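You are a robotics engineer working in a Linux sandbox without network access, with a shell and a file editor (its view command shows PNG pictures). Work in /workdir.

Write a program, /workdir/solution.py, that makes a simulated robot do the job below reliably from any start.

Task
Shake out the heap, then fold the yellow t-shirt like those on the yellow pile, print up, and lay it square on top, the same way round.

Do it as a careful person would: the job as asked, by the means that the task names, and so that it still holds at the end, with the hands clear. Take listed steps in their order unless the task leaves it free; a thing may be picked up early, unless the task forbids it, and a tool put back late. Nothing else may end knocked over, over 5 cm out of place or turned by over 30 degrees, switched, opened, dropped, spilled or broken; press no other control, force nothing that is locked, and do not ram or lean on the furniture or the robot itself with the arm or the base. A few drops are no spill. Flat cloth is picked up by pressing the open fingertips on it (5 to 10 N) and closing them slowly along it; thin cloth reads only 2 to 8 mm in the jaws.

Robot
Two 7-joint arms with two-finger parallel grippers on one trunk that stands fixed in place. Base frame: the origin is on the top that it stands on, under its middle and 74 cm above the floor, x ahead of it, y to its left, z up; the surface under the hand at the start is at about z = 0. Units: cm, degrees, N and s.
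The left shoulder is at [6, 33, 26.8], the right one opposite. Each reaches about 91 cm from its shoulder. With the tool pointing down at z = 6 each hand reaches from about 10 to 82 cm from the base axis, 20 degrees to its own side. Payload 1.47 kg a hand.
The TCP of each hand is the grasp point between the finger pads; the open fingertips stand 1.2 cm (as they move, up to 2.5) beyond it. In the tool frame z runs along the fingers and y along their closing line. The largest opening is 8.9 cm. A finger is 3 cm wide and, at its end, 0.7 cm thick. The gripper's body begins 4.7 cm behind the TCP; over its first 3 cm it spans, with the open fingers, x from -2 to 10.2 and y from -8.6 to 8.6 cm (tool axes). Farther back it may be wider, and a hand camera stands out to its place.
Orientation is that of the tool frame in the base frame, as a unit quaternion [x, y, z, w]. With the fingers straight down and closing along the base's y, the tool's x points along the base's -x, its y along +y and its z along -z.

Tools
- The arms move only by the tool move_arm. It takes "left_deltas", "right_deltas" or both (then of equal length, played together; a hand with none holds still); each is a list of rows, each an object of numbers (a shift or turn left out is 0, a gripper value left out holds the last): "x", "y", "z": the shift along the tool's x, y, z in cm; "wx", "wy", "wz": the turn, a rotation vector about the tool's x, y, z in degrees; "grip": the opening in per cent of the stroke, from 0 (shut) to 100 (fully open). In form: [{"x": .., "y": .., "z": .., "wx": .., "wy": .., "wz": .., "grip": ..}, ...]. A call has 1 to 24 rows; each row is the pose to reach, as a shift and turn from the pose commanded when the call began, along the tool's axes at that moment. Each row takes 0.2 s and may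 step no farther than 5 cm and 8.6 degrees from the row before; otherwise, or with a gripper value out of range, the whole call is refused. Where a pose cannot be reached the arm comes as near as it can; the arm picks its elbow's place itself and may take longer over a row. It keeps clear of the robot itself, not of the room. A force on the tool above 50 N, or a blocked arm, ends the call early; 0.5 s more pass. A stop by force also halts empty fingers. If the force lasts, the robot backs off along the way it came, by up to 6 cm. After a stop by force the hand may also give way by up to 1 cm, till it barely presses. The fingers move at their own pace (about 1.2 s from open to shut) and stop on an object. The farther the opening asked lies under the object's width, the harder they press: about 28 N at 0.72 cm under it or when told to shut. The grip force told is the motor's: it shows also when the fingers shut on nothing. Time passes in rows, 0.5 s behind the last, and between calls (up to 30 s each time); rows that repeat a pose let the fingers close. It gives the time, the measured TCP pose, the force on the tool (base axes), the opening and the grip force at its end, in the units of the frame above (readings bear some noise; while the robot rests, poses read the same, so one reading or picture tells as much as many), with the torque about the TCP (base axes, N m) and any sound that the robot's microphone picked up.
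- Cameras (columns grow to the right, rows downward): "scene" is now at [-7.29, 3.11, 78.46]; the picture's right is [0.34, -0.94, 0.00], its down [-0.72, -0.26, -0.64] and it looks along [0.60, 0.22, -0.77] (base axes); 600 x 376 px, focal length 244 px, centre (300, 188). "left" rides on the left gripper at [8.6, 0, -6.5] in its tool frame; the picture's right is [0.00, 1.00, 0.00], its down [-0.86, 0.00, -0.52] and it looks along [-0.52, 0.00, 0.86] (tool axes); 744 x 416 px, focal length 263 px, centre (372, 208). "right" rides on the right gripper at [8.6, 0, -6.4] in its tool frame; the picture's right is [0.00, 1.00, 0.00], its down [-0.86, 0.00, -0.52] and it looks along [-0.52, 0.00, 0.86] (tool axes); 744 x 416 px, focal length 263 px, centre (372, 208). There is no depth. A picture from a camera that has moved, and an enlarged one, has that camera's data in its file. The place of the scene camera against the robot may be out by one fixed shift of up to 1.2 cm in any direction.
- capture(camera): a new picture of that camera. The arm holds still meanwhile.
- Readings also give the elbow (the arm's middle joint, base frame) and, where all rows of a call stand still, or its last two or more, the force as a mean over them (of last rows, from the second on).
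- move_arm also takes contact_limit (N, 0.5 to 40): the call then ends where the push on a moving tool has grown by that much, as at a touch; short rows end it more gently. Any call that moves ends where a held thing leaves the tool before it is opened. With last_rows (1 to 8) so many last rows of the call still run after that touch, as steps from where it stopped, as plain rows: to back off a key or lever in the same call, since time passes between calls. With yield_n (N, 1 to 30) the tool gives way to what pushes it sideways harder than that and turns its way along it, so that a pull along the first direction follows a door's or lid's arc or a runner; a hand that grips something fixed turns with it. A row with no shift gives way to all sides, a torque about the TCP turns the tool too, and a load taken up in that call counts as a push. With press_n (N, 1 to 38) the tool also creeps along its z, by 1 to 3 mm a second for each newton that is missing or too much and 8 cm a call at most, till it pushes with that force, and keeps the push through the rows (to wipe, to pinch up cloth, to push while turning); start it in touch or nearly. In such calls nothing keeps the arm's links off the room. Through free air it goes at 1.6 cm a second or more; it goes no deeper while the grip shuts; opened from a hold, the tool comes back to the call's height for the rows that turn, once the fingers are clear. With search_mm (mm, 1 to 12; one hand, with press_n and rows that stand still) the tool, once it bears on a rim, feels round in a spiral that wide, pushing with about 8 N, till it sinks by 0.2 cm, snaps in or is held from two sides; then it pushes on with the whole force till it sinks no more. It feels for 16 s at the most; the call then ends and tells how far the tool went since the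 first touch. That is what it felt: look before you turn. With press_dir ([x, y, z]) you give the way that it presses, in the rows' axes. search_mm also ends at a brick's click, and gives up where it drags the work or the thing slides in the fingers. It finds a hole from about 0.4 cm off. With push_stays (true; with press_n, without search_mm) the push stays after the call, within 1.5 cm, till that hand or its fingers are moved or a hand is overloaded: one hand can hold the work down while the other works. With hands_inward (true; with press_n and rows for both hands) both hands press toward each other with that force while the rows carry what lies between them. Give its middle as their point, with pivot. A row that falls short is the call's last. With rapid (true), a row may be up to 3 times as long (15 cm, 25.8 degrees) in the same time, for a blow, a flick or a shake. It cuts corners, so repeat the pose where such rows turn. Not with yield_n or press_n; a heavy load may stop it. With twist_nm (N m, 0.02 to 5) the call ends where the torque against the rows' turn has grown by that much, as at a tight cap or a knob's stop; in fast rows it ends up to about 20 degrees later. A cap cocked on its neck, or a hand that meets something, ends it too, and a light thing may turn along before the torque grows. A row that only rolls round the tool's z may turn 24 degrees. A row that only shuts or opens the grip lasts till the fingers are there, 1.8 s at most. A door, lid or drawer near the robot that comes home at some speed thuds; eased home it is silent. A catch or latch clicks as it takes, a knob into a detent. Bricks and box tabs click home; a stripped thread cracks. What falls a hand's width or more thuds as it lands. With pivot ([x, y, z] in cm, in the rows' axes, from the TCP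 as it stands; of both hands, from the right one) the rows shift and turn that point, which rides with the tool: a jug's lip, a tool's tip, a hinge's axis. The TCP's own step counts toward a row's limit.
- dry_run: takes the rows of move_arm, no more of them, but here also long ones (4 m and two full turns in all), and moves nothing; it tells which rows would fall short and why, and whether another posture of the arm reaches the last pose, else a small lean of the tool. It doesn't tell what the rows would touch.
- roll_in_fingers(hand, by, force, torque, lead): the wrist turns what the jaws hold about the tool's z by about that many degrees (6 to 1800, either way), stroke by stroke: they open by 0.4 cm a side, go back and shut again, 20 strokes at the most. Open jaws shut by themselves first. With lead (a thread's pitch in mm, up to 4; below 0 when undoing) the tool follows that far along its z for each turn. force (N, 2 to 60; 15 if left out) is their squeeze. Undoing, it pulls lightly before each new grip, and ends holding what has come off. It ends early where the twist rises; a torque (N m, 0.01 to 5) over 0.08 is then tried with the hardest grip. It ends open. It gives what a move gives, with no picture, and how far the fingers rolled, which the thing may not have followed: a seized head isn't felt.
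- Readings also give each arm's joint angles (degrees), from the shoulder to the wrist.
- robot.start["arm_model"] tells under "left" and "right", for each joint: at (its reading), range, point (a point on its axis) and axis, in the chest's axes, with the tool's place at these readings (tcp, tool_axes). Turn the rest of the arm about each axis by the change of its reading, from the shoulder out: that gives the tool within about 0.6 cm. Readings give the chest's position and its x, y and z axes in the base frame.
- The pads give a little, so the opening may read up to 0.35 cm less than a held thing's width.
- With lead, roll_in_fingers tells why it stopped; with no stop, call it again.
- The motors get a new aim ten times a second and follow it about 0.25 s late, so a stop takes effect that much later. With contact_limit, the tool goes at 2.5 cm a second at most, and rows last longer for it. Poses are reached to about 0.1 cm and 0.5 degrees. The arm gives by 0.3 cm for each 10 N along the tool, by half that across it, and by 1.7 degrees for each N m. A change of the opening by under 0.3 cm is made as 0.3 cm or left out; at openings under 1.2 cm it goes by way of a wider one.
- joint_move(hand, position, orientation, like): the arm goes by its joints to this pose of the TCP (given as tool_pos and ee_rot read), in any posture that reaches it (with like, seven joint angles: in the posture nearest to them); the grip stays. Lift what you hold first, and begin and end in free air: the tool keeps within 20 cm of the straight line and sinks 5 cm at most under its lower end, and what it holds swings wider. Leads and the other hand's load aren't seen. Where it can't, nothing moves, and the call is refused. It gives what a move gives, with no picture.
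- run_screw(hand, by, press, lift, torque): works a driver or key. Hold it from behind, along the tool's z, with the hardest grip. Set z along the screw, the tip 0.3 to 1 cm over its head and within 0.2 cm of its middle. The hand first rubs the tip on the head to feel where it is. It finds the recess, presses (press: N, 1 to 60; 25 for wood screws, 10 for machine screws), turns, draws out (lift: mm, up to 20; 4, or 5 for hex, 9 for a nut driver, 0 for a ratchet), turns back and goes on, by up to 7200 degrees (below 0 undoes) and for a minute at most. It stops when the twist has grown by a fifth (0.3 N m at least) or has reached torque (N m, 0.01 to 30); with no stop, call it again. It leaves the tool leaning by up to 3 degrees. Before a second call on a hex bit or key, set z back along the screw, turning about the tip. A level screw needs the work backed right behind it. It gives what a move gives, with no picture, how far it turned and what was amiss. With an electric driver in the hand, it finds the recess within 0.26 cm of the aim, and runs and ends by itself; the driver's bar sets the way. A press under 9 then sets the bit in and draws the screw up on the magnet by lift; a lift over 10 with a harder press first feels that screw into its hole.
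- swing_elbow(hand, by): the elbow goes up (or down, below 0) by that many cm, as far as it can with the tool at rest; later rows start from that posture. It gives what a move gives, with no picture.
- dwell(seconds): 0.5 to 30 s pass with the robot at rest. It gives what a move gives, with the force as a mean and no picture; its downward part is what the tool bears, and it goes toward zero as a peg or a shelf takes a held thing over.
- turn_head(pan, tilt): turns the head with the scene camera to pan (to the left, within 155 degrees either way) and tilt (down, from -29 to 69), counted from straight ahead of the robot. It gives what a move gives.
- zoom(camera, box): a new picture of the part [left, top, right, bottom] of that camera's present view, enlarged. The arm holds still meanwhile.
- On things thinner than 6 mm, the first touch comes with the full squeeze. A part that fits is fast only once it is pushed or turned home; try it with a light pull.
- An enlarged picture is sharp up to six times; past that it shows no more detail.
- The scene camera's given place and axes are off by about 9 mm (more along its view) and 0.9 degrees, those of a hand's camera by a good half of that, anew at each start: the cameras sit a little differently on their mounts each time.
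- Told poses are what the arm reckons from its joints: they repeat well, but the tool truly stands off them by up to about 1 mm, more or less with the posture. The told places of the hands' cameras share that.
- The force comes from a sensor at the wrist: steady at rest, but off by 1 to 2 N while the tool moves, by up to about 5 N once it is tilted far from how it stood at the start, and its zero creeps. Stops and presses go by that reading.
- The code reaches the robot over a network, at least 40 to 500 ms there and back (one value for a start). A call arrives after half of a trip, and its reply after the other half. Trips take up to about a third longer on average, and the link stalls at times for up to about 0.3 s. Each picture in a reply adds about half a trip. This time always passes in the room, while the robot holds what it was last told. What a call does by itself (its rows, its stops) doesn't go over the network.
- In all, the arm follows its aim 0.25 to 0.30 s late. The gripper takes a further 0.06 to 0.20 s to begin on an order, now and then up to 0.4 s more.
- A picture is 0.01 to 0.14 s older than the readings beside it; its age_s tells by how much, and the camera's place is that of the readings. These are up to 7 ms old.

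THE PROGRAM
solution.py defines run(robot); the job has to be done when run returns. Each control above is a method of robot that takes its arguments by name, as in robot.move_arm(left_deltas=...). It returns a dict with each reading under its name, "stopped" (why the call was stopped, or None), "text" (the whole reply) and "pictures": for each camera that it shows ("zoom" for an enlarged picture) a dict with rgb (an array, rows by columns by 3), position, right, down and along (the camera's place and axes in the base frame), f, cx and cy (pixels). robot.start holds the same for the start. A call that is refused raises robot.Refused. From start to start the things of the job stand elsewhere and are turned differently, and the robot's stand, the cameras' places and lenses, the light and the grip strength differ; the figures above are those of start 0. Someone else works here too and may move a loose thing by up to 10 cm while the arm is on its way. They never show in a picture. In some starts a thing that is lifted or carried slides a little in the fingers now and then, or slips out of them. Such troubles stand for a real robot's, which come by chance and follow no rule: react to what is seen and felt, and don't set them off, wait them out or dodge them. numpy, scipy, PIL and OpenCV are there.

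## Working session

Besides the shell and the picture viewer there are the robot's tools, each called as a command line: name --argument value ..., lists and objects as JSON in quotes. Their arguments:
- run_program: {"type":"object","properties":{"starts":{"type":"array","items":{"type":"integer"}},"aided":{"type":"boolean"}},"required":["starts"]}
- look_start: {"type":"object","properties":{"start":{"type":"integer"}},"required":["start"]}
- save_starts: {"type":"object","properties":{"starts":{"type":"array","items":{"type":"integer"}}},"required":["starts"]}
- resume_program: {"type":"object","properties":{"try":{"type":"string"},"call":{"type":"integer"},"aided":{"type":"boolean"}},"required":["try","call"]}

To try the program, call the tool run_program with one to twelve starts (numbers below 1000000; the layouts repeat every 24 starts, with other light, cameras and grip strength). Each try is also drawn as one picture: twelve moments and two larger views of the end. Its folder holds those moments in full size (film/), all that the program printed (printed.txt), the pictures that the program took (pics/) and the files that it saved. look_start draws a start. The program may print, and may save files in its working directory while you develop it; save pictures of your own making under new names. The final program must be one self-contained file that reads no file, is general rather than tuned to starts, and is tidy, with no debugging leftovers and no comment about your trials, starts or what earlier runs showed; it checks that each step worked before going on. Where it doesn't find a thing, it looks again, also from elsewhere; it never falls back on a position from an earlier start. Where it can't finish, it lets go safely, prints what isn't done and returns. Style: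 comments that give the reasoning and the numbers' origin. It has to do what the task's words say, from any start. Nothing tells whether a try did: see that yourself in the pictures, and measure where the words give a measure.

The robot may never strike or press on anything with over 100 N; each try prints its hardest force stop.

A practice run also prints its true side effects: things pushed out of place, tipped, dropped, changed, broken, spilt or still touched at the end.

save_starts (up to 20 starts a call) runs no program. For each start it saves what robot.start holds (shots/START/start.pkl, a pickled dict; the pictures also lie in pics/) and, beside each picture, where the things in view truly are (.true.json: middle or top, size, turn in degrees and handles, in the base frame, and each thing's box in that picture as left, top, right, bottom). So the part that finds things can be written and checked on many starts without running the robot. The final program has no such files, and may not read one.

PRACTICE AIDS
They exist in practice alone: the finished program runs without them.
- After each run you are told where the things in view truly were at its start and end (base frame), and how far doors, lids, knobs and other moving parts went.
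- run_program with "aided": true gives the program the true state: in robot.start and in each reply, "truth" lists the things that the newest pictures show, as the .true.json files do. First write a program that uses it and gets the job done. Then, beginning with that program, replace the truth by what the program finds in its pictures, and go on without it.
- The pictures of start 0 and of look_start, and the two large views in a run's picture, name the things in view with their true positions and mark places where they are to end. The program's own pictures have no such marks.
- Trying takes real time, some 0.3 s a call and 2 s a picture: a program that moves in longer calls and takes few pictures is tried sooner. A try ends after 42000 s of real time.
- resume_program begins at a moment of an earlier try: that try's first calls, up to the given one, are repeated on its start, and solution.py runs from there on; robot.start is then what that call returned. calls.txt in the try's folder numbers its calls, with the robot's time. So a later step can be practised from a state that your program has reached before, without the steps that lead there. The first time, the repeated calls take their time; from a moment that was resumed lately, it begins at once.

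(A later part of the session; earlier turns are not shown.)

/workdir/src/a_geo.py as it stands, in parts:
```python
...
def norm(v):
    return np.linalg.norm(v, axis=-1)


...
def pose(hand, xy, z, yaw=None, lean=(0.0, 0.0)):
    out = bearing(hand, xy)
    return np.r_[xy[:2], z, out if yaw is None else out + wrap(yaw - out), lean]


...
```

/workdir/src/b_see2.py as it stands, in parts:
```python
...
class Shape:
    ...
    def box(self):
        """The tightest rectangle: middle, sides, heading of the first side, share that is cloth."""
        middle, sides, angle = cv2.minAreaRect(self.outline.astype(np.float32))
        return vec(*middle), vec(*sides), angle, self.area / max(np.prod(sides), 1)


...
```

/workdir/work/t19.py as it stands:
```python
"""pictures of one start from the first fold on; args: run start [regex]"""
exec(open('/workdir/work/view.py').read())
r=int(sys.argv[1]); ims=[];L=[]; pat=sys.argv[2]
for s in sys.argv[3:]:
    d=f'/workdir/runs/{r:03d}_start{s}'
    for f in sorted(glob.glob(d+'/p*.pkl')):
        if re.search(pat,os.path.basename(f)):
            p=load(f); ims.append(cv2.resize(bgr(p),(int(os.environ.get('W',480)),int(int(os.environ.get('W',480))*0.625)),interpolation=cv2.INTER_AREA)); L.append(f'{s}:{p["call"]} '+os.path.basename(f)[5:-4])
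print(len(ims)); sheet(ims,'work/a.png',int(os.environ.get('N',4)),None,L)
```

View /workdir/work/a.png

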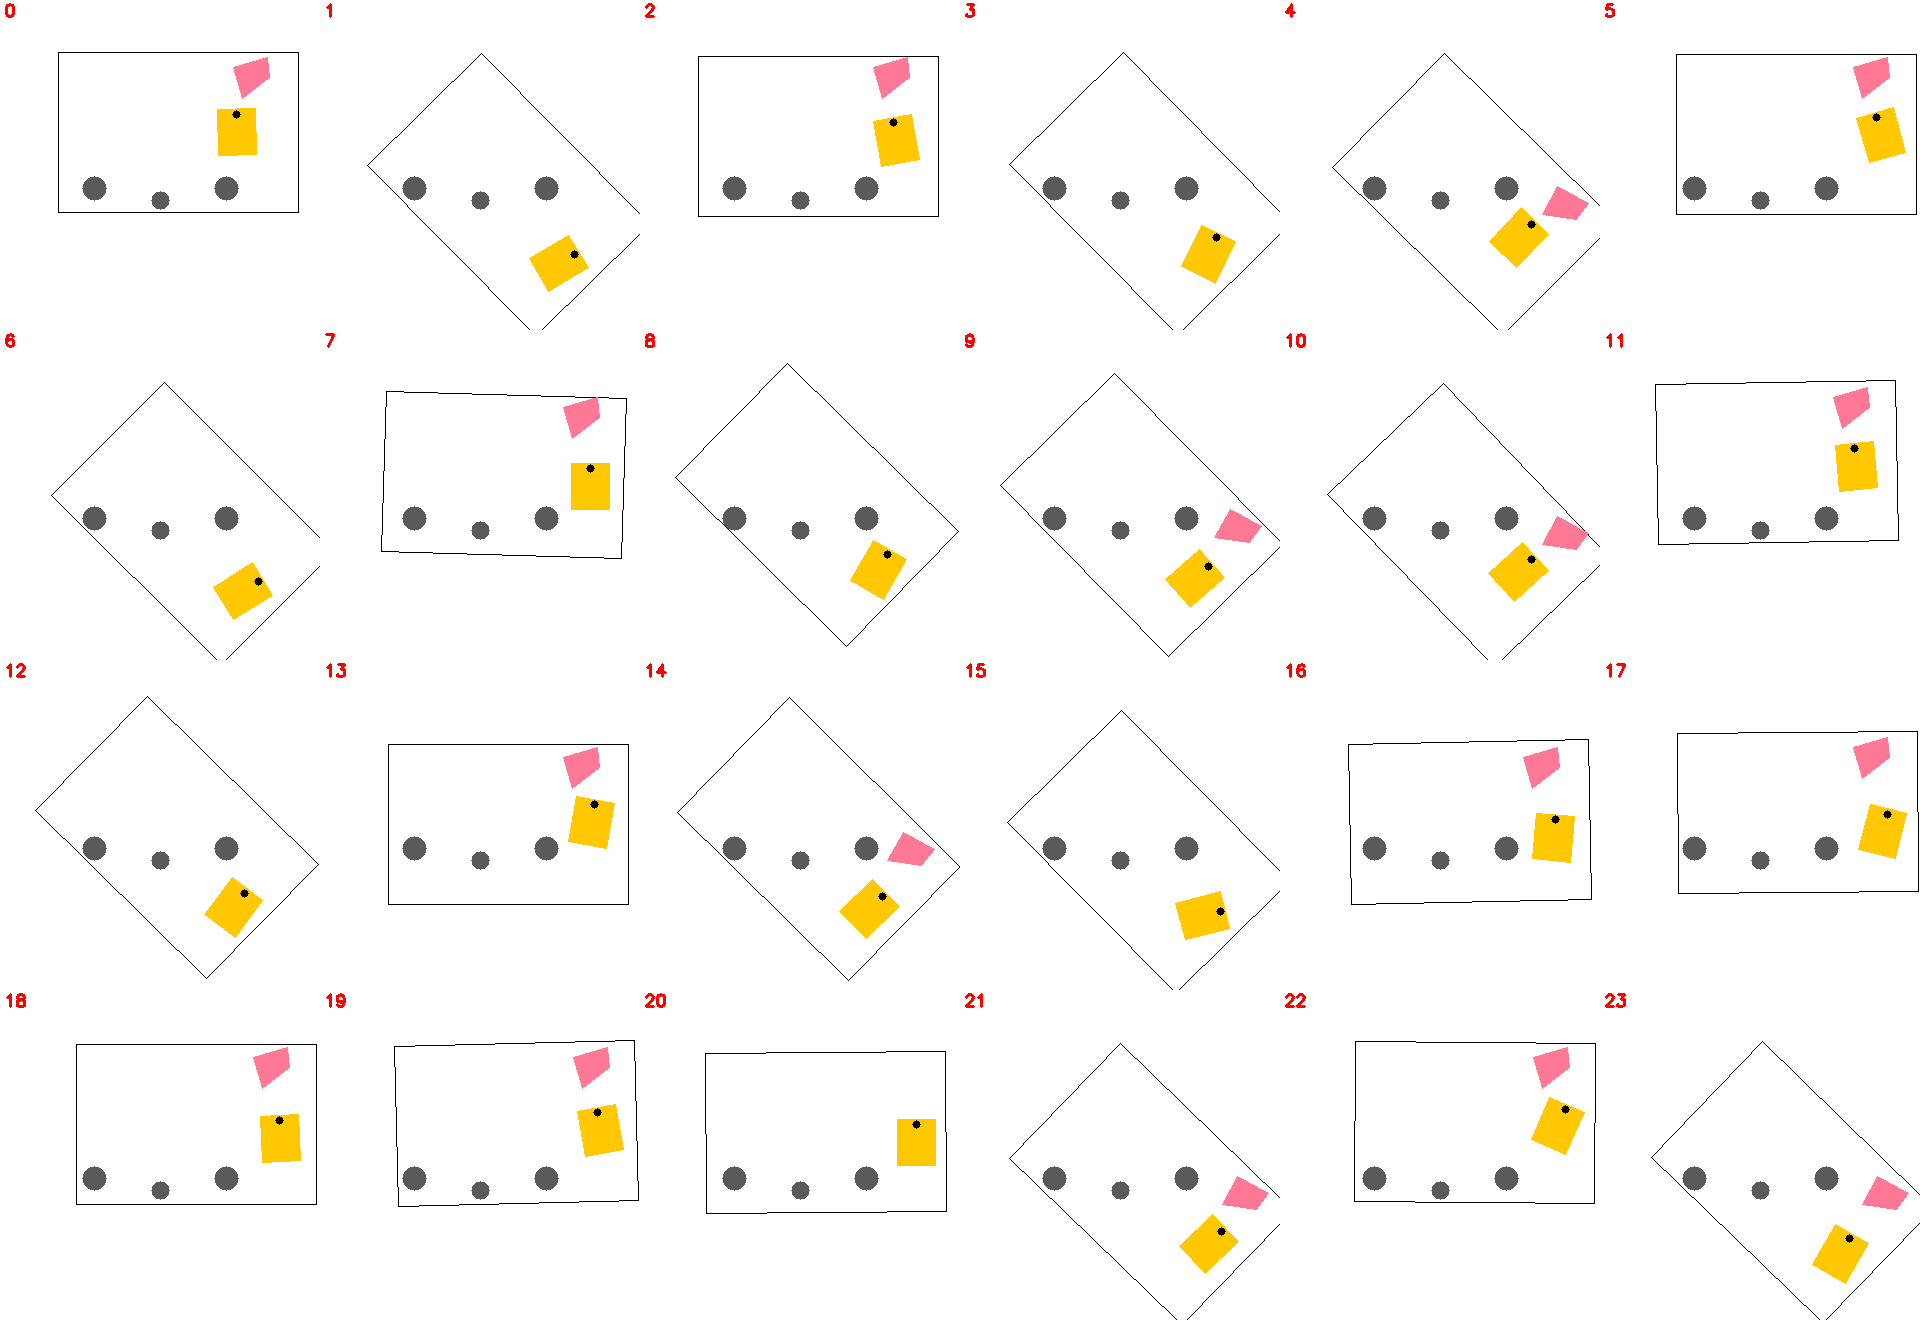

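```bash
cd /workdir && python3 -c "
import mujoco; print(mujoco.__version__)"; grep -n "RESULT\|stack\|fold_across" runs/015_start11/log.txt | head; sed -n '/>> fold_across/,/RESULT/p' runs/015_start11/log.txt | cut -c1-230
```

```text
3.10.0
181:>> fold_across
201:>> stack
225:DONE ['heap', 'sleeves', 'hem', 'side', 'side', 'across', 'stack']
232:RESULT end corners [[-9.0, -10.1], [8.6, -10.3], [12.0, 8.4], [-8.7, 10.2]] own [[-2.7, 8.6], [4.1, 7.7], [-0.3, 5.4], [2.2, 6.0]] neck [1.1, 10.6] top 8.3 open 0.3 pile err [0.2, -0.1] -1.3
248:RESULT end2 corners [[-8.8, -10.1], [8.8, -10.2], [12.3, 8.7], [-9.0, 10.1]] own [[-3.0, 8.7], [4.3, 7.8], [-0.1, 5.2], [2.2, 6.2]] neck [0.9, 10.9] top 7.3 open 0.3 pile err [0.2, -0.1] -0.3
>> fold_across
>> fold_once
>> take
[115 t=218.1 r=4340] move {'rapid': True} L 6 [38.9, 12.2, 11.9, 91.9, 0.3, -19.7] w 2.7 F [0.4, -1.3, -0.1] el 4 c 7.9 j [-14, -12, 40, 149, 43, 39, 85] R 6 [39.6, -0.8, 11.9, -88.5, -0.1, 9.6] w 2.6 F [-0.2, 0.4, 0.0] el 1 c 7.7
[116] pic 36 left TRUE [[18.7, 8.2, 0.2], [20.0, 3.3, 0.2], [53.3, 9.6, 0.1], [52.6, 3.1, 0.9]] [60.9, 6.1, 0.2] 0.5 2.5
   realign [39.0, 12.2] [0.0, 0.2] 1.0
[117] pic 37 right TRUE [[18.7, 8.2, 0.2], [20.0, 3.3, 0.2], [53.3, 9.6, 0.1], [52.6, 3.1, 0.9]] [60.9, 6.1, 0.2] 0.5 2.5
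   realign [39.5, -0.9] [0.0, 0.8] 1.0
[118 t=220.0 r=4359] move  L 4 [39.1, 12.6, 3.6, 92.1, 0.8, -19.9] w 4.0 F [-0.1, -0.8, 0.2] el 2 c 5.2 j [-13, 7, 41, 151, 44, 18, 79] R 4 [39.6, -0.4, 3.6, -87.9, -0.4, 10.4] w 4.0 F [-0.2, -0.1, 0.0] el 4 c 6.3 j [16, 18, 25, 1
[119 t=221.2 r=4405] move {'press_n': 7} L 3 [39.2, 12.5, 3.1, 92.1, 0.8, -19.8] w 4.0 F [-1.0, 0.3, 6.8] el 2 c 4.7 j [-12, 8, 41, 151, 43, 17, 79] R 3 [39.7, -0.2, 3.0, -88.0, -0.2, 10.4] w 4.0 F [-1.0, -0.3, 5.1] el 4 c 6.0 j [
[120 t=223.1 r=4488] move {'press_n': 7} L 6 [41.2, 12.5, 3.2, 92.1, 0.8, -19.8] w 0.5 F [-2.4, -0.5, 8.3] el 3 c 5.0 j [-11, 11, 38, 148, 38, 18, 82] R 6 [41.8, -0.0, 3.1, -87.9, -0.1, 10.6] w 0.5 F [0.0, -0.1, 6.5] el 4 c 6.6 j 
[121 t=226.2 r=4616] move  L 8 [63.9, 13.6, 23.4, 92.0, 0.8, -20.3] w 0.4 F [0.0, -1.2, -0.3] el 3 c 3.4 j [-8, 25, 25, 89, 10, 63, 102] R 8 [64.4, 0.3, 23.2, -88.5, 3.7, 12.0] w 0.5 F [0.0, -0.1, -0.3] el 2 c 3.4 j [15, 35, 18, 7
[122 t=229.2 r=4755] move  L 11 [40.0, 12.9, 4.4, 91.4, 0.8, -19.8] w 0.4 F [0.8, -1.4, 0.6] el 1 c 6.0 j [-7, 6, 34, 150, 43, 21, 79] R 11 [40.5, -0.4, 4.4, -87.8, -0.3, 10.3] w 0.5 F [0.5, 0.2, 1.2] el 3 c 7.0 j [17, 17, 23, 134
[123 t=231.3 r=4869] move  L 7 [40.0, 12.8, 13.4, 91.7, 0.7, -19.8] w 2.6 F [0.6, -1.0, 0.1] el 3 c 7.8 j [-12, -12, 36, 147, 40, 41, 85] R 7 [40.5, -0.4, 13.4, -87.8, -0.1, 10.3] w 2.6 F [0.2, 0.3, 0.1] el 0 c 7.7 j [15, 5, 26, 1
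[124 t=233.3 r=4875] move {'rapid': True} L 5 [29.0, 33.0, 32.0, 0.3, -0.1, -0.0] w 2.6 F [0.1, -0.4, 0.0] el 0 c 7.7 j [-2, -50, 1, 141, 1, 89, -1] R 5 [28.9, -32.9, 32.0, 0.0, 0.0, -0.2] w 2.6 F [0.2, 0.0, 0.3] el 5 c 7.5 j [16,
>> measure_packet
>> look_down
[125 t=235.5 r=4881] move {'rapid': True} R 6 [55.2, 9.7, 32.2, 39.9, 7.3, 6.5] w 2.6 F [0.3, 0.1, 0.3] el 1 c 3.4 j [35, 29, 9, 65, -5, 76, 3] 
[126] pic 38 right TRUE [[57.5, 10.7, 0.2], [57.4, 0.9, 0.6], [53.8, 6.7, 0.5], [54.9, 3.5, 1.7]] [60.2, 5.6, 0.2] 0.3 3.4
<< measure_packet [49.8, 5.2] -1.0 20.9 23.0 0.9 print [0.2, -4.0] cpu 0.1
>> stack
>> take
[127 t=237.6 r=4888] move {'rapid': True} R 3 [39.8, 5.3, 12.0, 89.1, 0.3, 10.1] w 2.6 F [0.2, 0.6, 0.3] el 2 c 7.6 j [27, 12, 20, 124, 4, 37, -46] 
[128] pic 39 right TRUE [[57.5, 10.7, 0.2], [57.4, 0.9, 0.6], [53.8, 6.7, 0.5], [54.9, 3.5, 1.7]] [60.2, 5.6, 0.2] 0.3 3.4
   realign [39.7, 5.3] [0.2, 0.0] 1.0
[129 t=239.2 r=4906] move  R 4 [40.1, 5.4, 3.8, 89.0, 0.2, 10.1] w 4.0 F [0.0, 0.2, 0.3] el 3 c 7.2 j [32, 23, 15, 126, 3, 25, -46] 
[130 t=240.5 r=4950] move {'press_n': 7} R 3 [40.1, 5.5, 3.0, 88.9, 0.4, 10.1] w 4.0 F [0.1, -0.7, 2.8] el 3 c 6.9 j [32, 24, 15, 126, 2, 24, -46] 
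[131 t=241.8 r=4991] move {'press_n': 7} R 3 [40.2, 5.5, 2.9, 89.1, 0.6, 10.1] w 4.0 F [0.4, -1.6, 5.4] el 3 c 6.8 j [32, 24, 14, 126, 2, 23, -46] 
[132 t=243.6 r=5067] move {'press_n': 7} R 6 [42.1, 5.6, 3.1, 89.3, 0.5, 10.2] w 0.7 F [-1.3, -0.2, 7.3] el 3 c 7.3 j [31, 26, 14, 123, 2, 25, -47] 
[133 t=246.1 r=5158] move  R 9 [57.5, 4.9, 29.4, 88.6, -0.1, 9.8] w 0.6 F [0.3, 0.3, -0.7] el 1 c 3.9 j [24, 30, 14, 68, 1, 77, -53] 
[134] pic 40 right TRUE [[60.0, 8.1, 10.3], [54.7, 3.0, 9.9], [56.8, 6.5, 13.6], [56.9, 3.5, 13.3]] [59.4, 5.2, 7.5] 0.11 29.6
[135] pic 41 scene TRUE [[59.7, 8.3, 10.3], [54.9, 3.0, 9.9], [56.6, 6.5, 13.6], [56.9, 3.5, 13.3]] [58.9, 5.6, 7.4] 0.11 29.6
[136] pic 42 zoom TRUE [[61.2, 8.0, 10.5], [56.0, 2.9, 9.7], [57.8, 6.4, 13.5], [57.9, 3.4, 13.2]] [60.7, 5.2, 7.6] 0.12 29.6
[137 t=250.1 r=5304] move  R 14 [46.3, -49.2, 30.2, 90.6, -0.4, 9.9] w 0.6 F [-0.2, 0.3, -0.9] el 0 c 7.4 j [-11, -5, -15, 110, 8, 80, -118] 
[138] pic 43 right TRUE [[48.8, -45.7, 11.0], [43.8, -50.4, 10.5], [45.3, -47.3, 14.2], [45.6, -50.1, 13.9]] [47.4, -47.8, 8.2] 0.11 30.3
[139 t=251.9 r=5368] turn {'pan': -40.0, 'tilt': 58} 
[140] pic 44 scene TRUE [[49.0, -46.4, 11.0], [43.9, -51.2, 10.4], [45.6, -47.8, 14.0], [45.8, -50.6, 13.8]] [48.2, -49.0, 8.1] 0.11 30.3
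[141] pic 45 zoom TRUE [[49.0, -46.6, 11.0], [43.9, -51.3, 10.4], [45.6, -47.9, 14.0], [45.8, -50.7, 13.8]] [48.3, -49.3, 8.1] 0.11 30.3
[142 t=256.6 r=5585] move  R 14 [23.1, -49.6, 7.6, 91.0, 0.2, 10.1] w 0.6 F [1.3, 0.5, 1.2] el 6 c 3.5 j [-25, -27, -28, 167, -8, 45, -134] 
[143] pic 46 right TRUE [[40.0, -46.3, 5.7], [39.3, -52.9, 4.9], [36.9, -48.7, 5.4], [37.5, -51.2, 6.4]] [42.1, -49.9, 5.1] 0.27 8.4
[144 t=258.1 r=5676] turn {'pan': -60.0, 'tilt': 58} 
[145] pic 47 scene TRUE [[40.0, -46.3, 5.7], [39.3, -52.9, 4.9], [36.9, -48.8, 5.4], [37.5, -51.2, 6.4]] [42.1, -49.9, 5.1] 0.27 8.4
[146] pic 48 zoom TRUE [[40.0, -46.3, 5.7], [39.3, -52.9, 4.9], [36.9, -48.8, 5.4], [37.5, -51.2, 6.4]] [42.1, -49.9, 5.1] 0.27 8.4
[147 t=260.9 r=5798] move  R 9 [18.7, -49.6, 16.5, 90.9, 0.2, 9.9] w 2.6 F [0.2, 0.1, 0.1] el 10 c 5.1 j [-33, -49, -24, 163, -12, 72, -134] 
DONE ['heap', 'sleeves', 'hem', 'side', 'side', 'across', 'stack']
>> look_down
[148 t=263.0 r=5810] move {'rapid': True} R 7 [36.1, -53.3, 36.2, -39.7, -0.2, 0.5] w 2.6 F [0.2, -0.1, 0.2] el 3 c 6.3 j [-55, -23, 16, 116, 6, 86, -1] 
[149] pic 49 right TRUE [[40.0, -46.2, 5.6], [39.3, -53.0, 4.9], [36.9, -48.7, 5.4], [37.6, -51.2, 6.5]] [42.1, -49.9, 5.0] 0.29 8.3
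[150] pic 50 right TRUE [[40.0, -46.2, 5.6], [39.3, -53.0, 4.9], [36.9, -48.7, 5.4], [37.6, -51.2, 6.5]] [42.1, -49.9, 5.0] 0.29 8.3
[151] pic 51 scene TRUE [[40.0, -46.2, 5.6], [39.3, -53.0, 4.9], [36.9, -48.7, 5.4], [37.6, -51.2, 6.5]] [42.1, -49.9, 5.0] 0.29 8.3
[152] pic 52 zoom TRUE [[40.0, -46.2, 5.6], [39.3, -53.0, 4.9], [36.9, -48.7, 5.4], [37.6, -51.2, 6.5]] [42.1, -49.9, 5.0] 0.29 8.3
RESULT end corners [[-9.0, -10.1], [8.6, -10.3], [12.0, 8.4], [-8.7, 10.2]] own [[-2.7, 8.6], [4.1, 7.7], [-0.3, 5.4], [2.2, 6.0]] neck [1.1, 10.6] top 8.3 open 0.3 pile err [0.2, -0.1] -1.3
```

```bash
cd /workdir && sed -n '/VARIANTS/,/^}/p' src/z14.py | cut -c1-200; grep -l ">> stack" runs/014_*/log.txt; for s in 0 1 5; do ls runs/014_start$s | grep pkl | tail -9 | tr '\n' ' '; echo; grep RESULT runs/014_start$s/log.txt | cut -c1-250; done; W=480 N=4 python3 work/t19.py 14 'stack|end|lifted|laid|over' 0 1 5
```

```text
VARIANTS = {  # layout: settings
    0:  dict(route='hem', flip=True, carry_fold_end=True),
    5:  dict(route='hem', flip=False, lifts=(8.0, 12.0), carry_fold_end=False),
    13: dict(route='hem', flip=True, hem_shakes=1, hem_opening=30, tuck_opening=30, direct=True, carry_fold_end=True, carry_opening=45),
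    18: dict(route='stand', stand=34.0, lifts=(13.0, 15.5), carry_fold_end=True, carry_opening=45),
    1:  dict(route='hem', flip=False, hem_shakes=1, hem_opening=30, pull=2.5, carry_fold_end=False, carry_opening=85),
    3:  dict(route='hem', flip=True, hem_opening=30, tuck_opening=30, stretch=2.0, carry_fold_end=True, carry_opening=85),
    12: dict(route='stand', stand=40.0, stretch=0.0, direct=True, carry_fold_end=True, carry_opening=65),
    15: dict(route='hem', flip=True, hem_shakes=1, pull=2.5, stretch=2.0, carry_fold_end=False, carry_opening=45),
    17: dict(under=False, route='stand', stand=38.0, hem_opening=30, opening=28, bite=2.1),
    22: dict(under=False, route='stand', stand=34.0, roll=35.0, half_from_neck=True, carry_fold_end=True),
    8:  dict(under=False, route='stand', stand=38.0, opening=28, bite=2.1, roll=35.0, half_from_neck=True),
    4:  dict(under=False, route='hem', flip=False, anchored=False, carry_fold_end=True),
}
    for k, v in VARIANTS.get(s, {}).items(): setattr(Style, k, v)
    log('layout', s, VARIANTS.get(s)); T.job = job = Job(robot); log('room', job.room.angle, job.room.low, job.room.high)
    try:
        job.arms.park(); job.survey(); log('pile truth', T.truth.get('folded yellow t-shirt'))
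        log('places', [(round(float(w), 1), int(f.angle), f.world((0, 21)).round().tolist()) for w, f in job.flat_places])
        job.arms.park()
        patch, body = job.lay_flat(); log('FLAT', body.origin, float(body.angle)); print('flat at call', T.n)
        T.tag = 'folded'; patch, body, neck = job.fold(patch, body); print('folded at call', T.n)
        if Style.direct:
            packet = Frame(body.world((0, neck - PACKET_LENGTH / 2)), body.angle); packet.length, packet.patch = PACKET_LENGTH, patch
        else:
            near = job.look_down(RIGHT, patch.centre, 1.5, 38)
            middle, sides, angle, fill = near.box(); q = int(np.round((body.angle + 180 * Style.half_from_neck - angle) / 90))
            packet = Frame(middle, angle + 90 * q); packet.length, packet.width, packet.patch = sides[q % 2], sides[1 - q % 2], near
            log('PACKET', middle, float(packet.angle), packet.width, packet.length, round(fill, 3), shirt_truth()); print('packet', packet.width.round(1), packet.length.round(1), round(fill, 2))
            packet.length = min(packet.length, 25)
        job.stack(packet, not Style.half_from_neck and not Style.under)
        T.tag = 'end'; near = job.look_down(RIGHT, job.pile.origin, 6, 38); job.peek('final'); log('END', shirt_truth(), T.truth.get('folded yellow t-shirt')); print('done')
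        if job.arms.last['clock'] < 290 and near.box()[1].max() < 28:
            Style.direct, Style.carry_fold_end = False, not Style.carry_fold_end
            packet = Frame(near.box()[0], job.pile.angle); packet.length, packet.patch = PACKET_LENGTH, near
            job.stack(packet, False, PILE_TOP)
            T.tag = 'end2'; job.look_down(RIGHT, job.pile.origin, 6, 38); job.peek('final2'); log('END2', shirt_truth(), T.truth.get('folded yellow t-shirt'))
    except Exception as e:
        log(traceback.format_exc()); print('failed:', repr(e)[:100])
        try: T.tag = 'fail'; job.scene(0, 58)
        except Exception: pass
    log('NEEDS', min(T.needs), sorted(T.needs)[:6])
runs/014_start0/log.txt
runs/014_start1/log.txt
runs/014_start5/log.txt
runs/014_start8/log.txt
p079_over_scene.pkl p080_over_zoom.pkl p081_laid_right.pkl p082_laid_scene.pkl p083_laid_zoom.pkl p084_end-look_right.pkl p085_final_right.pkl p086_final_scene.pkl p087_final_zoom.pkl 
p073_over_scene.pkl p074_over_zoom.pkl p075_laid_right.pkl p076_laid_scene.pkl p077_laid_zoom.pkl p078_end-look_right.pkl p079_final_right.pkl p080_final_scene.pkl p081_final_zoom.pkl 
p073_over_scene.pkl p074_over_zoom.pkl p075_laid_right.pkl p076_laid_scene.pkl p077_laid_zoom.pkl p078_end-look_right.pkl p079_final_right.pkl p080_final_scene.pkl p081_final_zoom.pkl 
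33
```

View /workdir/work/a.png

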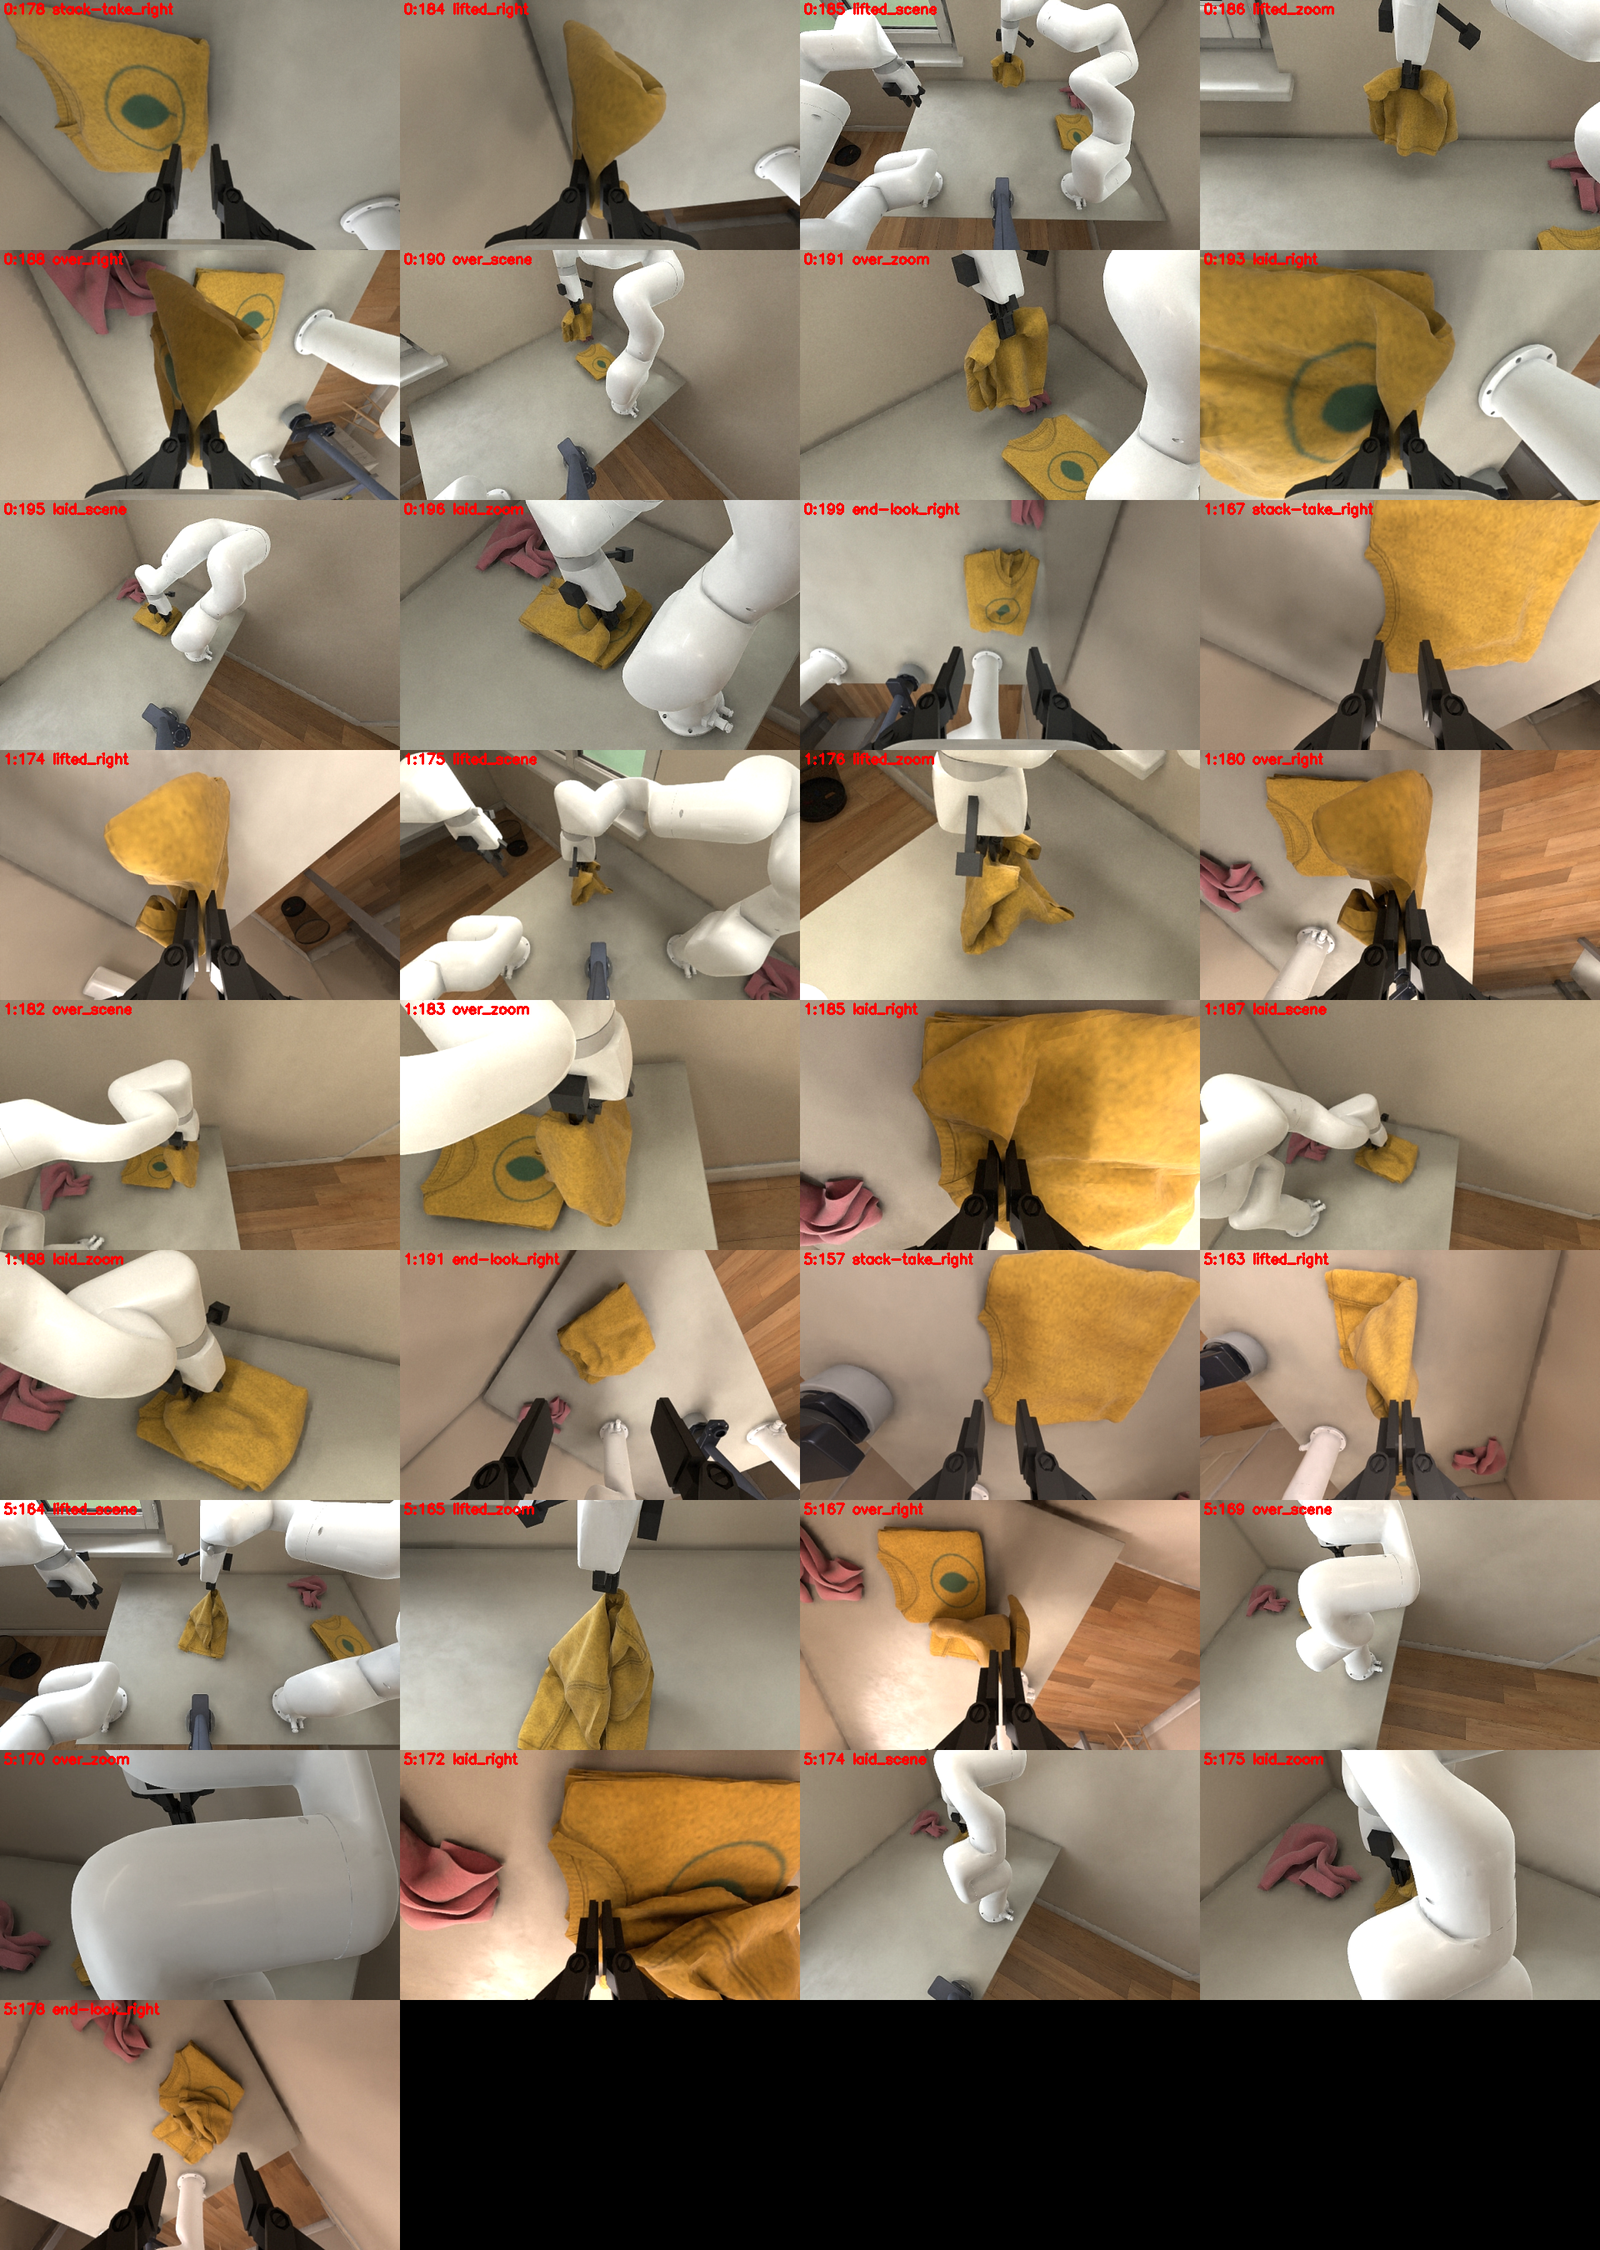

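```bash
mkdir -p /workdir/work/cl && cd /workdir/work/cl && cat > cl.py <<'E'
"""my own toy model of a folded shirt: mass-spring sheet with bending, self contact and friction"""
import os; os.environ['OMP_NUM_THREADS']=os.environ['OPENBLAS_NUM_THREADS']='1'
import numpy as np, cv2, pickle, time, sys
from scipy import sparse
from scipy.spatial import cKDTree
from scipy.spatial.transform import Rotation as Rot
G=981.; norm=lambda v: np.sqrt((v*v).sum(-1))
class Cloth:
    def __init__(s,c=2.3,wave=2500.,h=1.7,mu=0.6,mut=0.7,half=15.3,L=42.5):
        nx,ny=int(round(2*half/h))+1,int(round(L/h))+1; s.nx,s.ny=nx,ny
        u,v=np.meshgrid(np.linspace(-half,half,nx),np.linspace(0,L,ny),indexing='ij'); s.uv=np.c_[u.ravel(),v.ravel()]
        I=np.arange(nx*ny).reshape(nx,ny); T=[]
        for i in range(nx-1):
            for j in range(ny-1):
                a,b,c_,d=I[i,j],I[i+1,j],I[i+1,j+1],I[i,j+1]
                T+=[(a,b,c_),(a,c_,d)] if (i+j)%2 else [(a,b,d),(b,c_,d)]
        s.T=T=np.array(T); n=s.n=nx*ny; E={}
        for t in T:
            for k in range(3): E.setdefault(tuple(sorted((t[k],t[(k+1)%3]))),[]).append(t[(k+2)%3])
        e=np.array(list(E)); s.L0=norm(s.uv[e[:,0]]-s.uv[e[:,1]])
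        s.D=sparse.csr_matrix((np.tile([1.,-1.],len(e)),(np.repeat(np.arange(len(e)),2),e.ravel())),shape=(len(e),n)); s.Dt=s.D.T.tocsr()
        s.k=np.where(s.L0>1.2*h,0.25,1.0)*wave**2/h**2
        rows=[];cot=lambda a,b: a@b/abs(a[0]*b[1]-a[1]*b[0]); R=[];C=[];V=[]
        for (a,b),o in E.items():
            if len(o)<2: continue
            x0,x1,x2,x3=s.uv[[a,b,*o]]; c01,c02,c03,c04=cot(x1-x0,x2-x0),cot(x1-x0,x3-x0),cot(x0-x1,x2-x1),cot(x0-x1,x3-x1)
            R+=[len(rows)]*4; C+=[a,b,*o]; V+=[c03+c04,c01+c02,-c01-c03,-c02-c04]; rows.append(0)
        K=sparse.csr_matrix((V,(R,C)),shape=(len(rows),n)); Q=(K.T@K).tocsr()
        z=0.5*s.uv[:,1]**2; Q*= c**3*G*(2*half*L/h**2)/(z@Q@z); s.Q=Q
        s.dt=0.62*h/wave; s.mu,s.mut=mu,mut; s.v=np.zeros((n,3)); s.th=0.35; s.held=np.zeros(0,int); s.box=None; s.t=0
    def fold(s,crease=8.6,y0=19.6):
        def bend(a,z,a0,zc,R):  # the part beyond a0 goes under, round (a0,zc)
            t=np.clip((a-a0)/R,0,np.pi); r=z-zc
            return np.where(a<a0,a,a0+r*np.sin(t)-np.maximum(a-a0-np.pi*R,0)),zc+r*np.cos(t)
        u,v=s.uv.T; x,z=bend(abs(u),0*u,crease-0.5,-0.5,0.5); y,z=bend(-v,z,-y0-1.9,-1.7,1.2)
        s.x=np.c_[x*np.sign(u),-y-y0,z-z.min()+0.2]+np.random.default_rng(0).normal(size=(s.n,3))*0.01; s.y0=y0
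    def pairs(s):
        x=s.x; P=x[s.T]; cen=P.mean(1); m=cKDTree(x).sparse_distance_matrix(cKDTree(cen),1.45,output_type='ndarray'); i,t=m['i'],m['j']
        ok=norm(s.uv[i]-s.uvc[t])>2.3; i,t=i[ok],t[ok]
        a=P[:,0];e1=P[:,1]-a;e2=P[:,2]-a;N=np.cross(e1,e2);A=(N*N).sum(1)[:,None];g1=np.cross(e2,N)/A;g2=np.cross(N,e1)/A
        d=x[i]-a[t]; b1=(d*g1[t]).sum(1); b2=(d*g2[t]).sum(1); w=np.c_[1-b1-b2,b1,b2]; N=(N/np.sqrt(A))[t]; dist=(d*N).sum(1)
        ok=(w.min(1)>-0.08)&(abs(dist)<s.th+0.25); i,t,w,N,dist=i[ok],t[ok],w[ok],N[ok],dist[ok]; k=len(i)
        s.W=sparse.csr_matrix((np.c_[np.ones(k),-w].ravel(),np.c_[i,s.T[t]].ravel(),np.arange(k+1)*4),shape=(k,s.n)); s.Wt=s.W.T.tocsr(); s.N=N*np.sign(dist)[:,None]
    def run(s,secs,target=None,damp=2.0):
        s.uvc=s.uv[s.T].mean(1); dt=s.dt; n=int(secs/dt/24)+1; one=np.ones(3); kc=2.0e5; cdt=3*dt
        for b in range(n):
            s.pairs(); x,v=s.x,s.v
            if target is not None: vh=(target((b+1)/n)-x[s.held])/(24*dt)
            for k in range(24):
                d=s.D@x; l=np.sqrt((d*d)@one); xv=x+v*(0.12*dt)
                d=s.D@xv; l=np.sqrt((d*d)@one)
                a=-(s.Dt@(d*(s.k*(1-s.L0/l))[:,None]))-s.Q@(x+v*1.0e-3*0.4)
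                if k%3==0:
                    r=s.W@x; u=s.W@v; un=(u*s.N)@one; pen=s.th-(r*s.N)@one; fn=np.maximum(kc*0.35*pen-40*un,0)*(pen>0); ut=u-un[:,None]*s.N; sp=np.sqrt((ut*ut)@one)+1e-9
                    ac=s.Wt@(s.N*fn[:,None]-ut*np.minimum(s.mu*fn/sp,0.2/cdt)[:,None])
                    pen=0.15-x[:,2]; N=np.zeros_like(x); N[:,2]=1
                    if s.box is not None:
                        q=abs(x[:,:2]-s.box[0])-(s.box[1]-1.0); q=np.c_[np.maximum(q,0)*np.sign(x[:,:2]-s.box[0]),np.maximum(x[:,2]-3.1,0)]; dq=np.sqrt((q*q)@one)+1e-9; pb=1.3-dq
                        use=pb>pen; pen=np.where(use,pb,pen); N[use]=(q/dq[:,None])[use]
                    un=(v*N)@one; fn=np.maximum(kc*pen-150*un,0)*(pen>0); ut=v-un[:,None]*N; sp=np.sqrt((ut*ut)@one)+1e-9
                    ac+=N*fn[:,None]-ut*np.minimum(s.mut*fn/sp,0.6/cdt)[:,None]; ac[:,2]-=G; ac-=damp*v
                v+=dt*(a+ac)
                if target is not None: v[s.held]=vh
                x+=dt*v
        s.t+=secs
    def grip(s,bite=3.0,x0=0.0,flip=False):
        """fold edge at -y; the bitten part is turned upright between the jaws. Tool frame: origin at the fingertips, z up the fingers."""
        u,v=s.uv.T; near=(abs(s.x[:,0]-x0)<1.75)&(abs(v-s.y0)<bite+0.4); s.held=np.flatnonzero(near)
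        d=(v-s.y0)[s.held]; inner=abs(u[s.held])>8.6; side=np.sign(d)*np.minimum(abs(d),1)*(-1 if flip else 1)
        s.loc=np.c_[s.x[s.held,0]-x0,side*np.where(inner,0.18,0.53),bite-abs(d)-0.35*inner*(abs(d)<1)]
        top=s.held[np.argmax(np.where(inner,-9,d*(-1 if flip else 1)))]; s.pose=np.r_[x0,s.x[top,1],0.9,0,0,0]; a=s.x[s.held].copy()
        def tg(t):
            p=s.pose.copy(); p[3]=90*(1-t); p[3]*=-1
            return a*max(1-2*t,0)+(1-max(1-2*t,0))*s.place(p)
        s.run(1.0,tg)
    def place(s,p): return Rot.from_euler('yxz',[p[4],-p[3],p[5]],degrees=True).apply(s.loc)+p[:3]
    def move(s,path,speed=14.,hold=0.0):
        """poses: x y z pitch (fingers point to -y when positive... see place) roll yaw"""
        path=np.array([s.pose]+[np.r_[p,np.zeros(6-len(p))] for p in path]); d=np.diff(path,axis=0); c=np.r_[0,np.cumsum(np.maximum(norm(d[:,:3]),norm(d[:,3:])/4)+1e-6)]
        T=c[-1]/speed+0.25; ease=lambda t: np.mean(np.clip((t*T-np.linspace(0,0.25,6))/(T-0.25),0,1))
        s.run(T,lambda t: s.place(np.array([np.interp(ease(t)*c[-1],c,q) for q in path.T]))); s.pose=path[-1]
        if hold: s.run(hold,lambda t: s.place(s.pose),damp=6)
    def draw(s,view,size=230,K=7.0,centre=None):
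        R={'top':Rot.identity(),'front':Rot.from_euler('zx',[180,-80],degrees=True),'below':Rot.from_euler('y',180,degrees=True),'side':Rot.from_euler('zx',[-90,-85],degrees=True),'obl':Rot.from_euler('zx',[-140,-55],degrees=True)}[view]
        p=R.apply(s.x-(s.x.max(0)+s.x.min(0))/2 if centre is None else s.x-centre); P=p[s.T]; N=np.cross(P[:,1]-P[:,0],P[:,2]-P[:,0]); N/=norm(N)[:,None]; N*=np.sign(N[:,2:]); sh=0.3+0.7*np.clip(N@(0.55,0.35,0.76),0,1)
        im=np.full((size,size,3),235,np.uint8); uvc=s.uv[s.T].mean(1); f=lambda q: np.round((size/2+K*q[...,:2]*(1,-1))*16).astype(np.int32)
        if s.box is not None and view=='top':
            c=(s.x.max(0)+s.x.min(0))/2 if centre is None else centre; cv2.polylines(im,[f(s.box[0]-c[:2]+s.box[1]*np.array([(1,1),(1,-1),(-1,-1),(-1,1)]))],True,(0,0,0),1,16,4)
        for t in np.argsort(P[:,:,2].mean(1)):
            col=np.array((200,120,60) if abs(uvc[t,0])>9.4 else (30,190,250) if uvc[t,1]>s.y0 else (90,200,120))
            cv2.fillConvexPoly(im,f(P[t]),(col*sh[t]).tolist(),8,4)
        return im
E
cat > a1.py <<'E'
from cl import *
c=Cloth(); c.fold(); t=time.time(); c.run(1.2,damp=10); print(time.time()-t,c.n,c.W.shape,c.x.min(0),c.x.max(0),abs(c.v).max()); pickle.dump(c,open('p0.pkl','wb'))
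ims=[c.draw(v) for v in ('top','below','obl','side')]
c.grip(); ims+=[c.draw('obl')]; y=c.pose[1]; c.move([(0,y+4,11),(0,y+12,20),(0,y+16,27)],hold=0.7); ims+=[c.draw(v) for v in ('front','side','below')]; print(time.time()-t)
cv2.imwrite('../a.png',np.hstack(ims))
E
python3 a1.py
```

```text
0.624657154083252 494 (2522, 494) [-7.69334903 -0.30172113 -0.2359945 ] [ 9.15139361 21.0378166   3.7435271 ] 1021.7071550330646
2.9656052589416504
```

View /workdir/work/a.png

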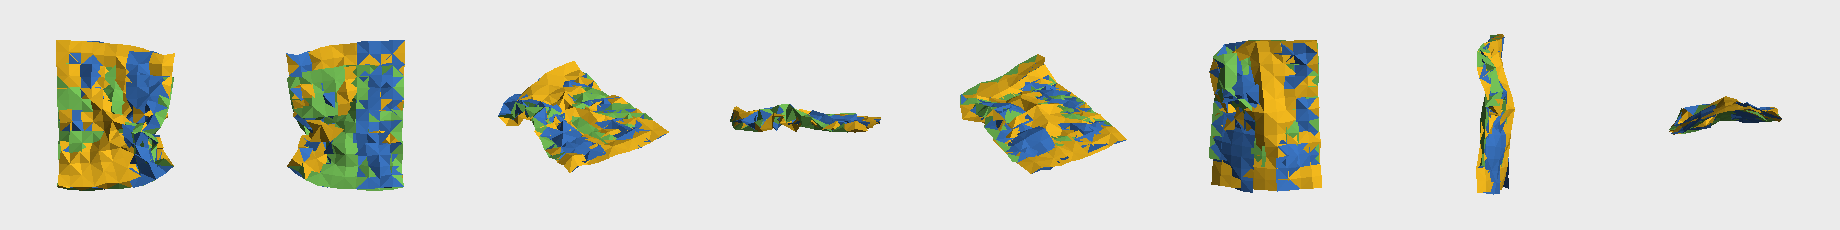

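```bash
cd /workdir/work/cl && sed -i 's/s.dt=0.62\*h\/wave/s.dt=0.4*h\/wave/; s/cdt=3\*dt/cdt=2*dt/; s/if k%3==0/if k%2==0/; s/0.2\/cdt/0.08\/cdt/; s/kc\*0.35\*pen-40\*un/kc*0.15*pen-40*un/; s/d=s.D@x; l=np.sqrt((d\*d)@one); xv/xv/' cl.py && python3 a1.py
```

```text
1.061976432800293 494 (3201, 494) [-8.49962405 -0.68493857  0.09802729] [ 8.51073487 21.33134466  1.25160048] 5.534850308209823
4.3038170337677
```

View /workdir/work/a.png

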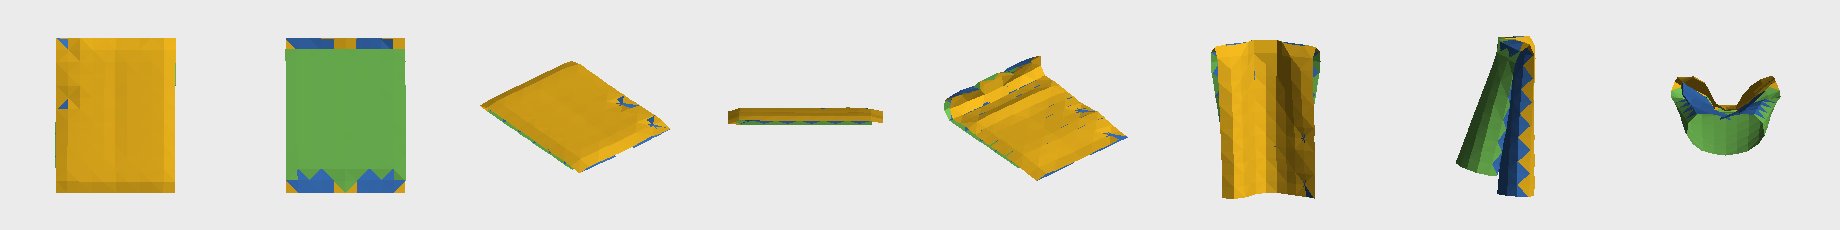

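```bash
cd /workdir/work/cl && python3 - <<'E'
s=open('cl.py').read()
s=s.replace("        s.dt=0.4*h/wave;","""        H=s.H=np.array([(a,b,*o) for (a,b),o in E.items() if len(o)==2]); m=len(H)
        s.S=sparse.csr_matrix((np.ones(4*m),(H.T.ravel(),np.arange(4*m))),shape=(n,4*m))
        p=s.uv[H]; el=norm(p[:,1]-p[:,0]); s.kb=el**2/h**2; x=np.c_[s.uv,0.0005*s.uv[:,1]**2]; s.th0=np.zeros(m); s.bend(x)
        s.kb*=c**3*G*(2*half*L/h**2)*1e-6/(s.kb*s.th0**2).sum(); s.th0*=0; s.fresh=True
        s.dt=0.4*h/wave;""")
s=s.replace("    def fold(s,","""    def bend(s,x):
        cr=lambda a,b: np.array([a[1]*b[2]-a[2]*b[1],a[2]*b[0]-a[0]*b[2],a[0]*b[1]-a[1]*b[0]]); dot=lambda a,b: a[0]*b[0]+a[1]*b[1]+a[2]*b[2]
        p=x.T[:,s.H.T]; e=p[:,1]-p[:,0]; a=p[:,2]-p[:,0]; b=p[:,3]-p[:,0]; n1=cr(e,a); n2=cr(b,e); l2=dot(e,e); l=np.sqrt(l2)
        th=np.arctan2(dot(n1,b)*l,dot(n1,n2)); d=(th-s.th0+np.pi)%(2*np.pi)-np.pi; th=s.th0=s.th0+d
        f=-s.kb*(th+0.6*d*(not getattr(s,'fresh',True)))*l; s.fresh=False; f2=n1*(f/dot(n1,n1)); f3=n2*(f/dot(n2,n2)); f1=-f2*(dot(a,e)/l2)-f3*(dot(b,e)/l2)
        return s.S@np.concatenate([-f1-f2-f3,f1,f2,f3],1).T
    def fold(s,""")
s=s.replace("-s.Q@(x+v*1.0e-3*0.4)","").replace("ac[:,2]-=G;","ac[:,2]-=G; ac+=s.bend(x);")
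open('cl.py','w').write(s)
E
sed -i 's/c=Cloth()/c=Cloth(c=float(sys.argv[1]))/; s#../a.png#b%s.png#; s#png.,np.hs#png'"'"'%sys.argv[1],np.hs#' a1.py; python3 a1.py 2.0 & python3 a1.py 2.8; wait; python3 -c "
import cv2,numpy as np; cv2.imwrite('../a.png',np.vstack([cv2.imread('b2.0.png'),cv2.imread('b2.8.png')]))"
```

```text
1.1367974281311035 494 (862, 494) [-8.44403349  0.58396313  0.0648806 ] [ 8.46587588 22.83743575  3.8546534 ] 6.512491329171701
5.04012393951416
1.28818678855896 494 (1700, 494) [-8.50969196  0.86445527  0.06110659] [ 8.5022441  23.16123443  2.46120492] 3.7705753312100487
5.362613677978516
```

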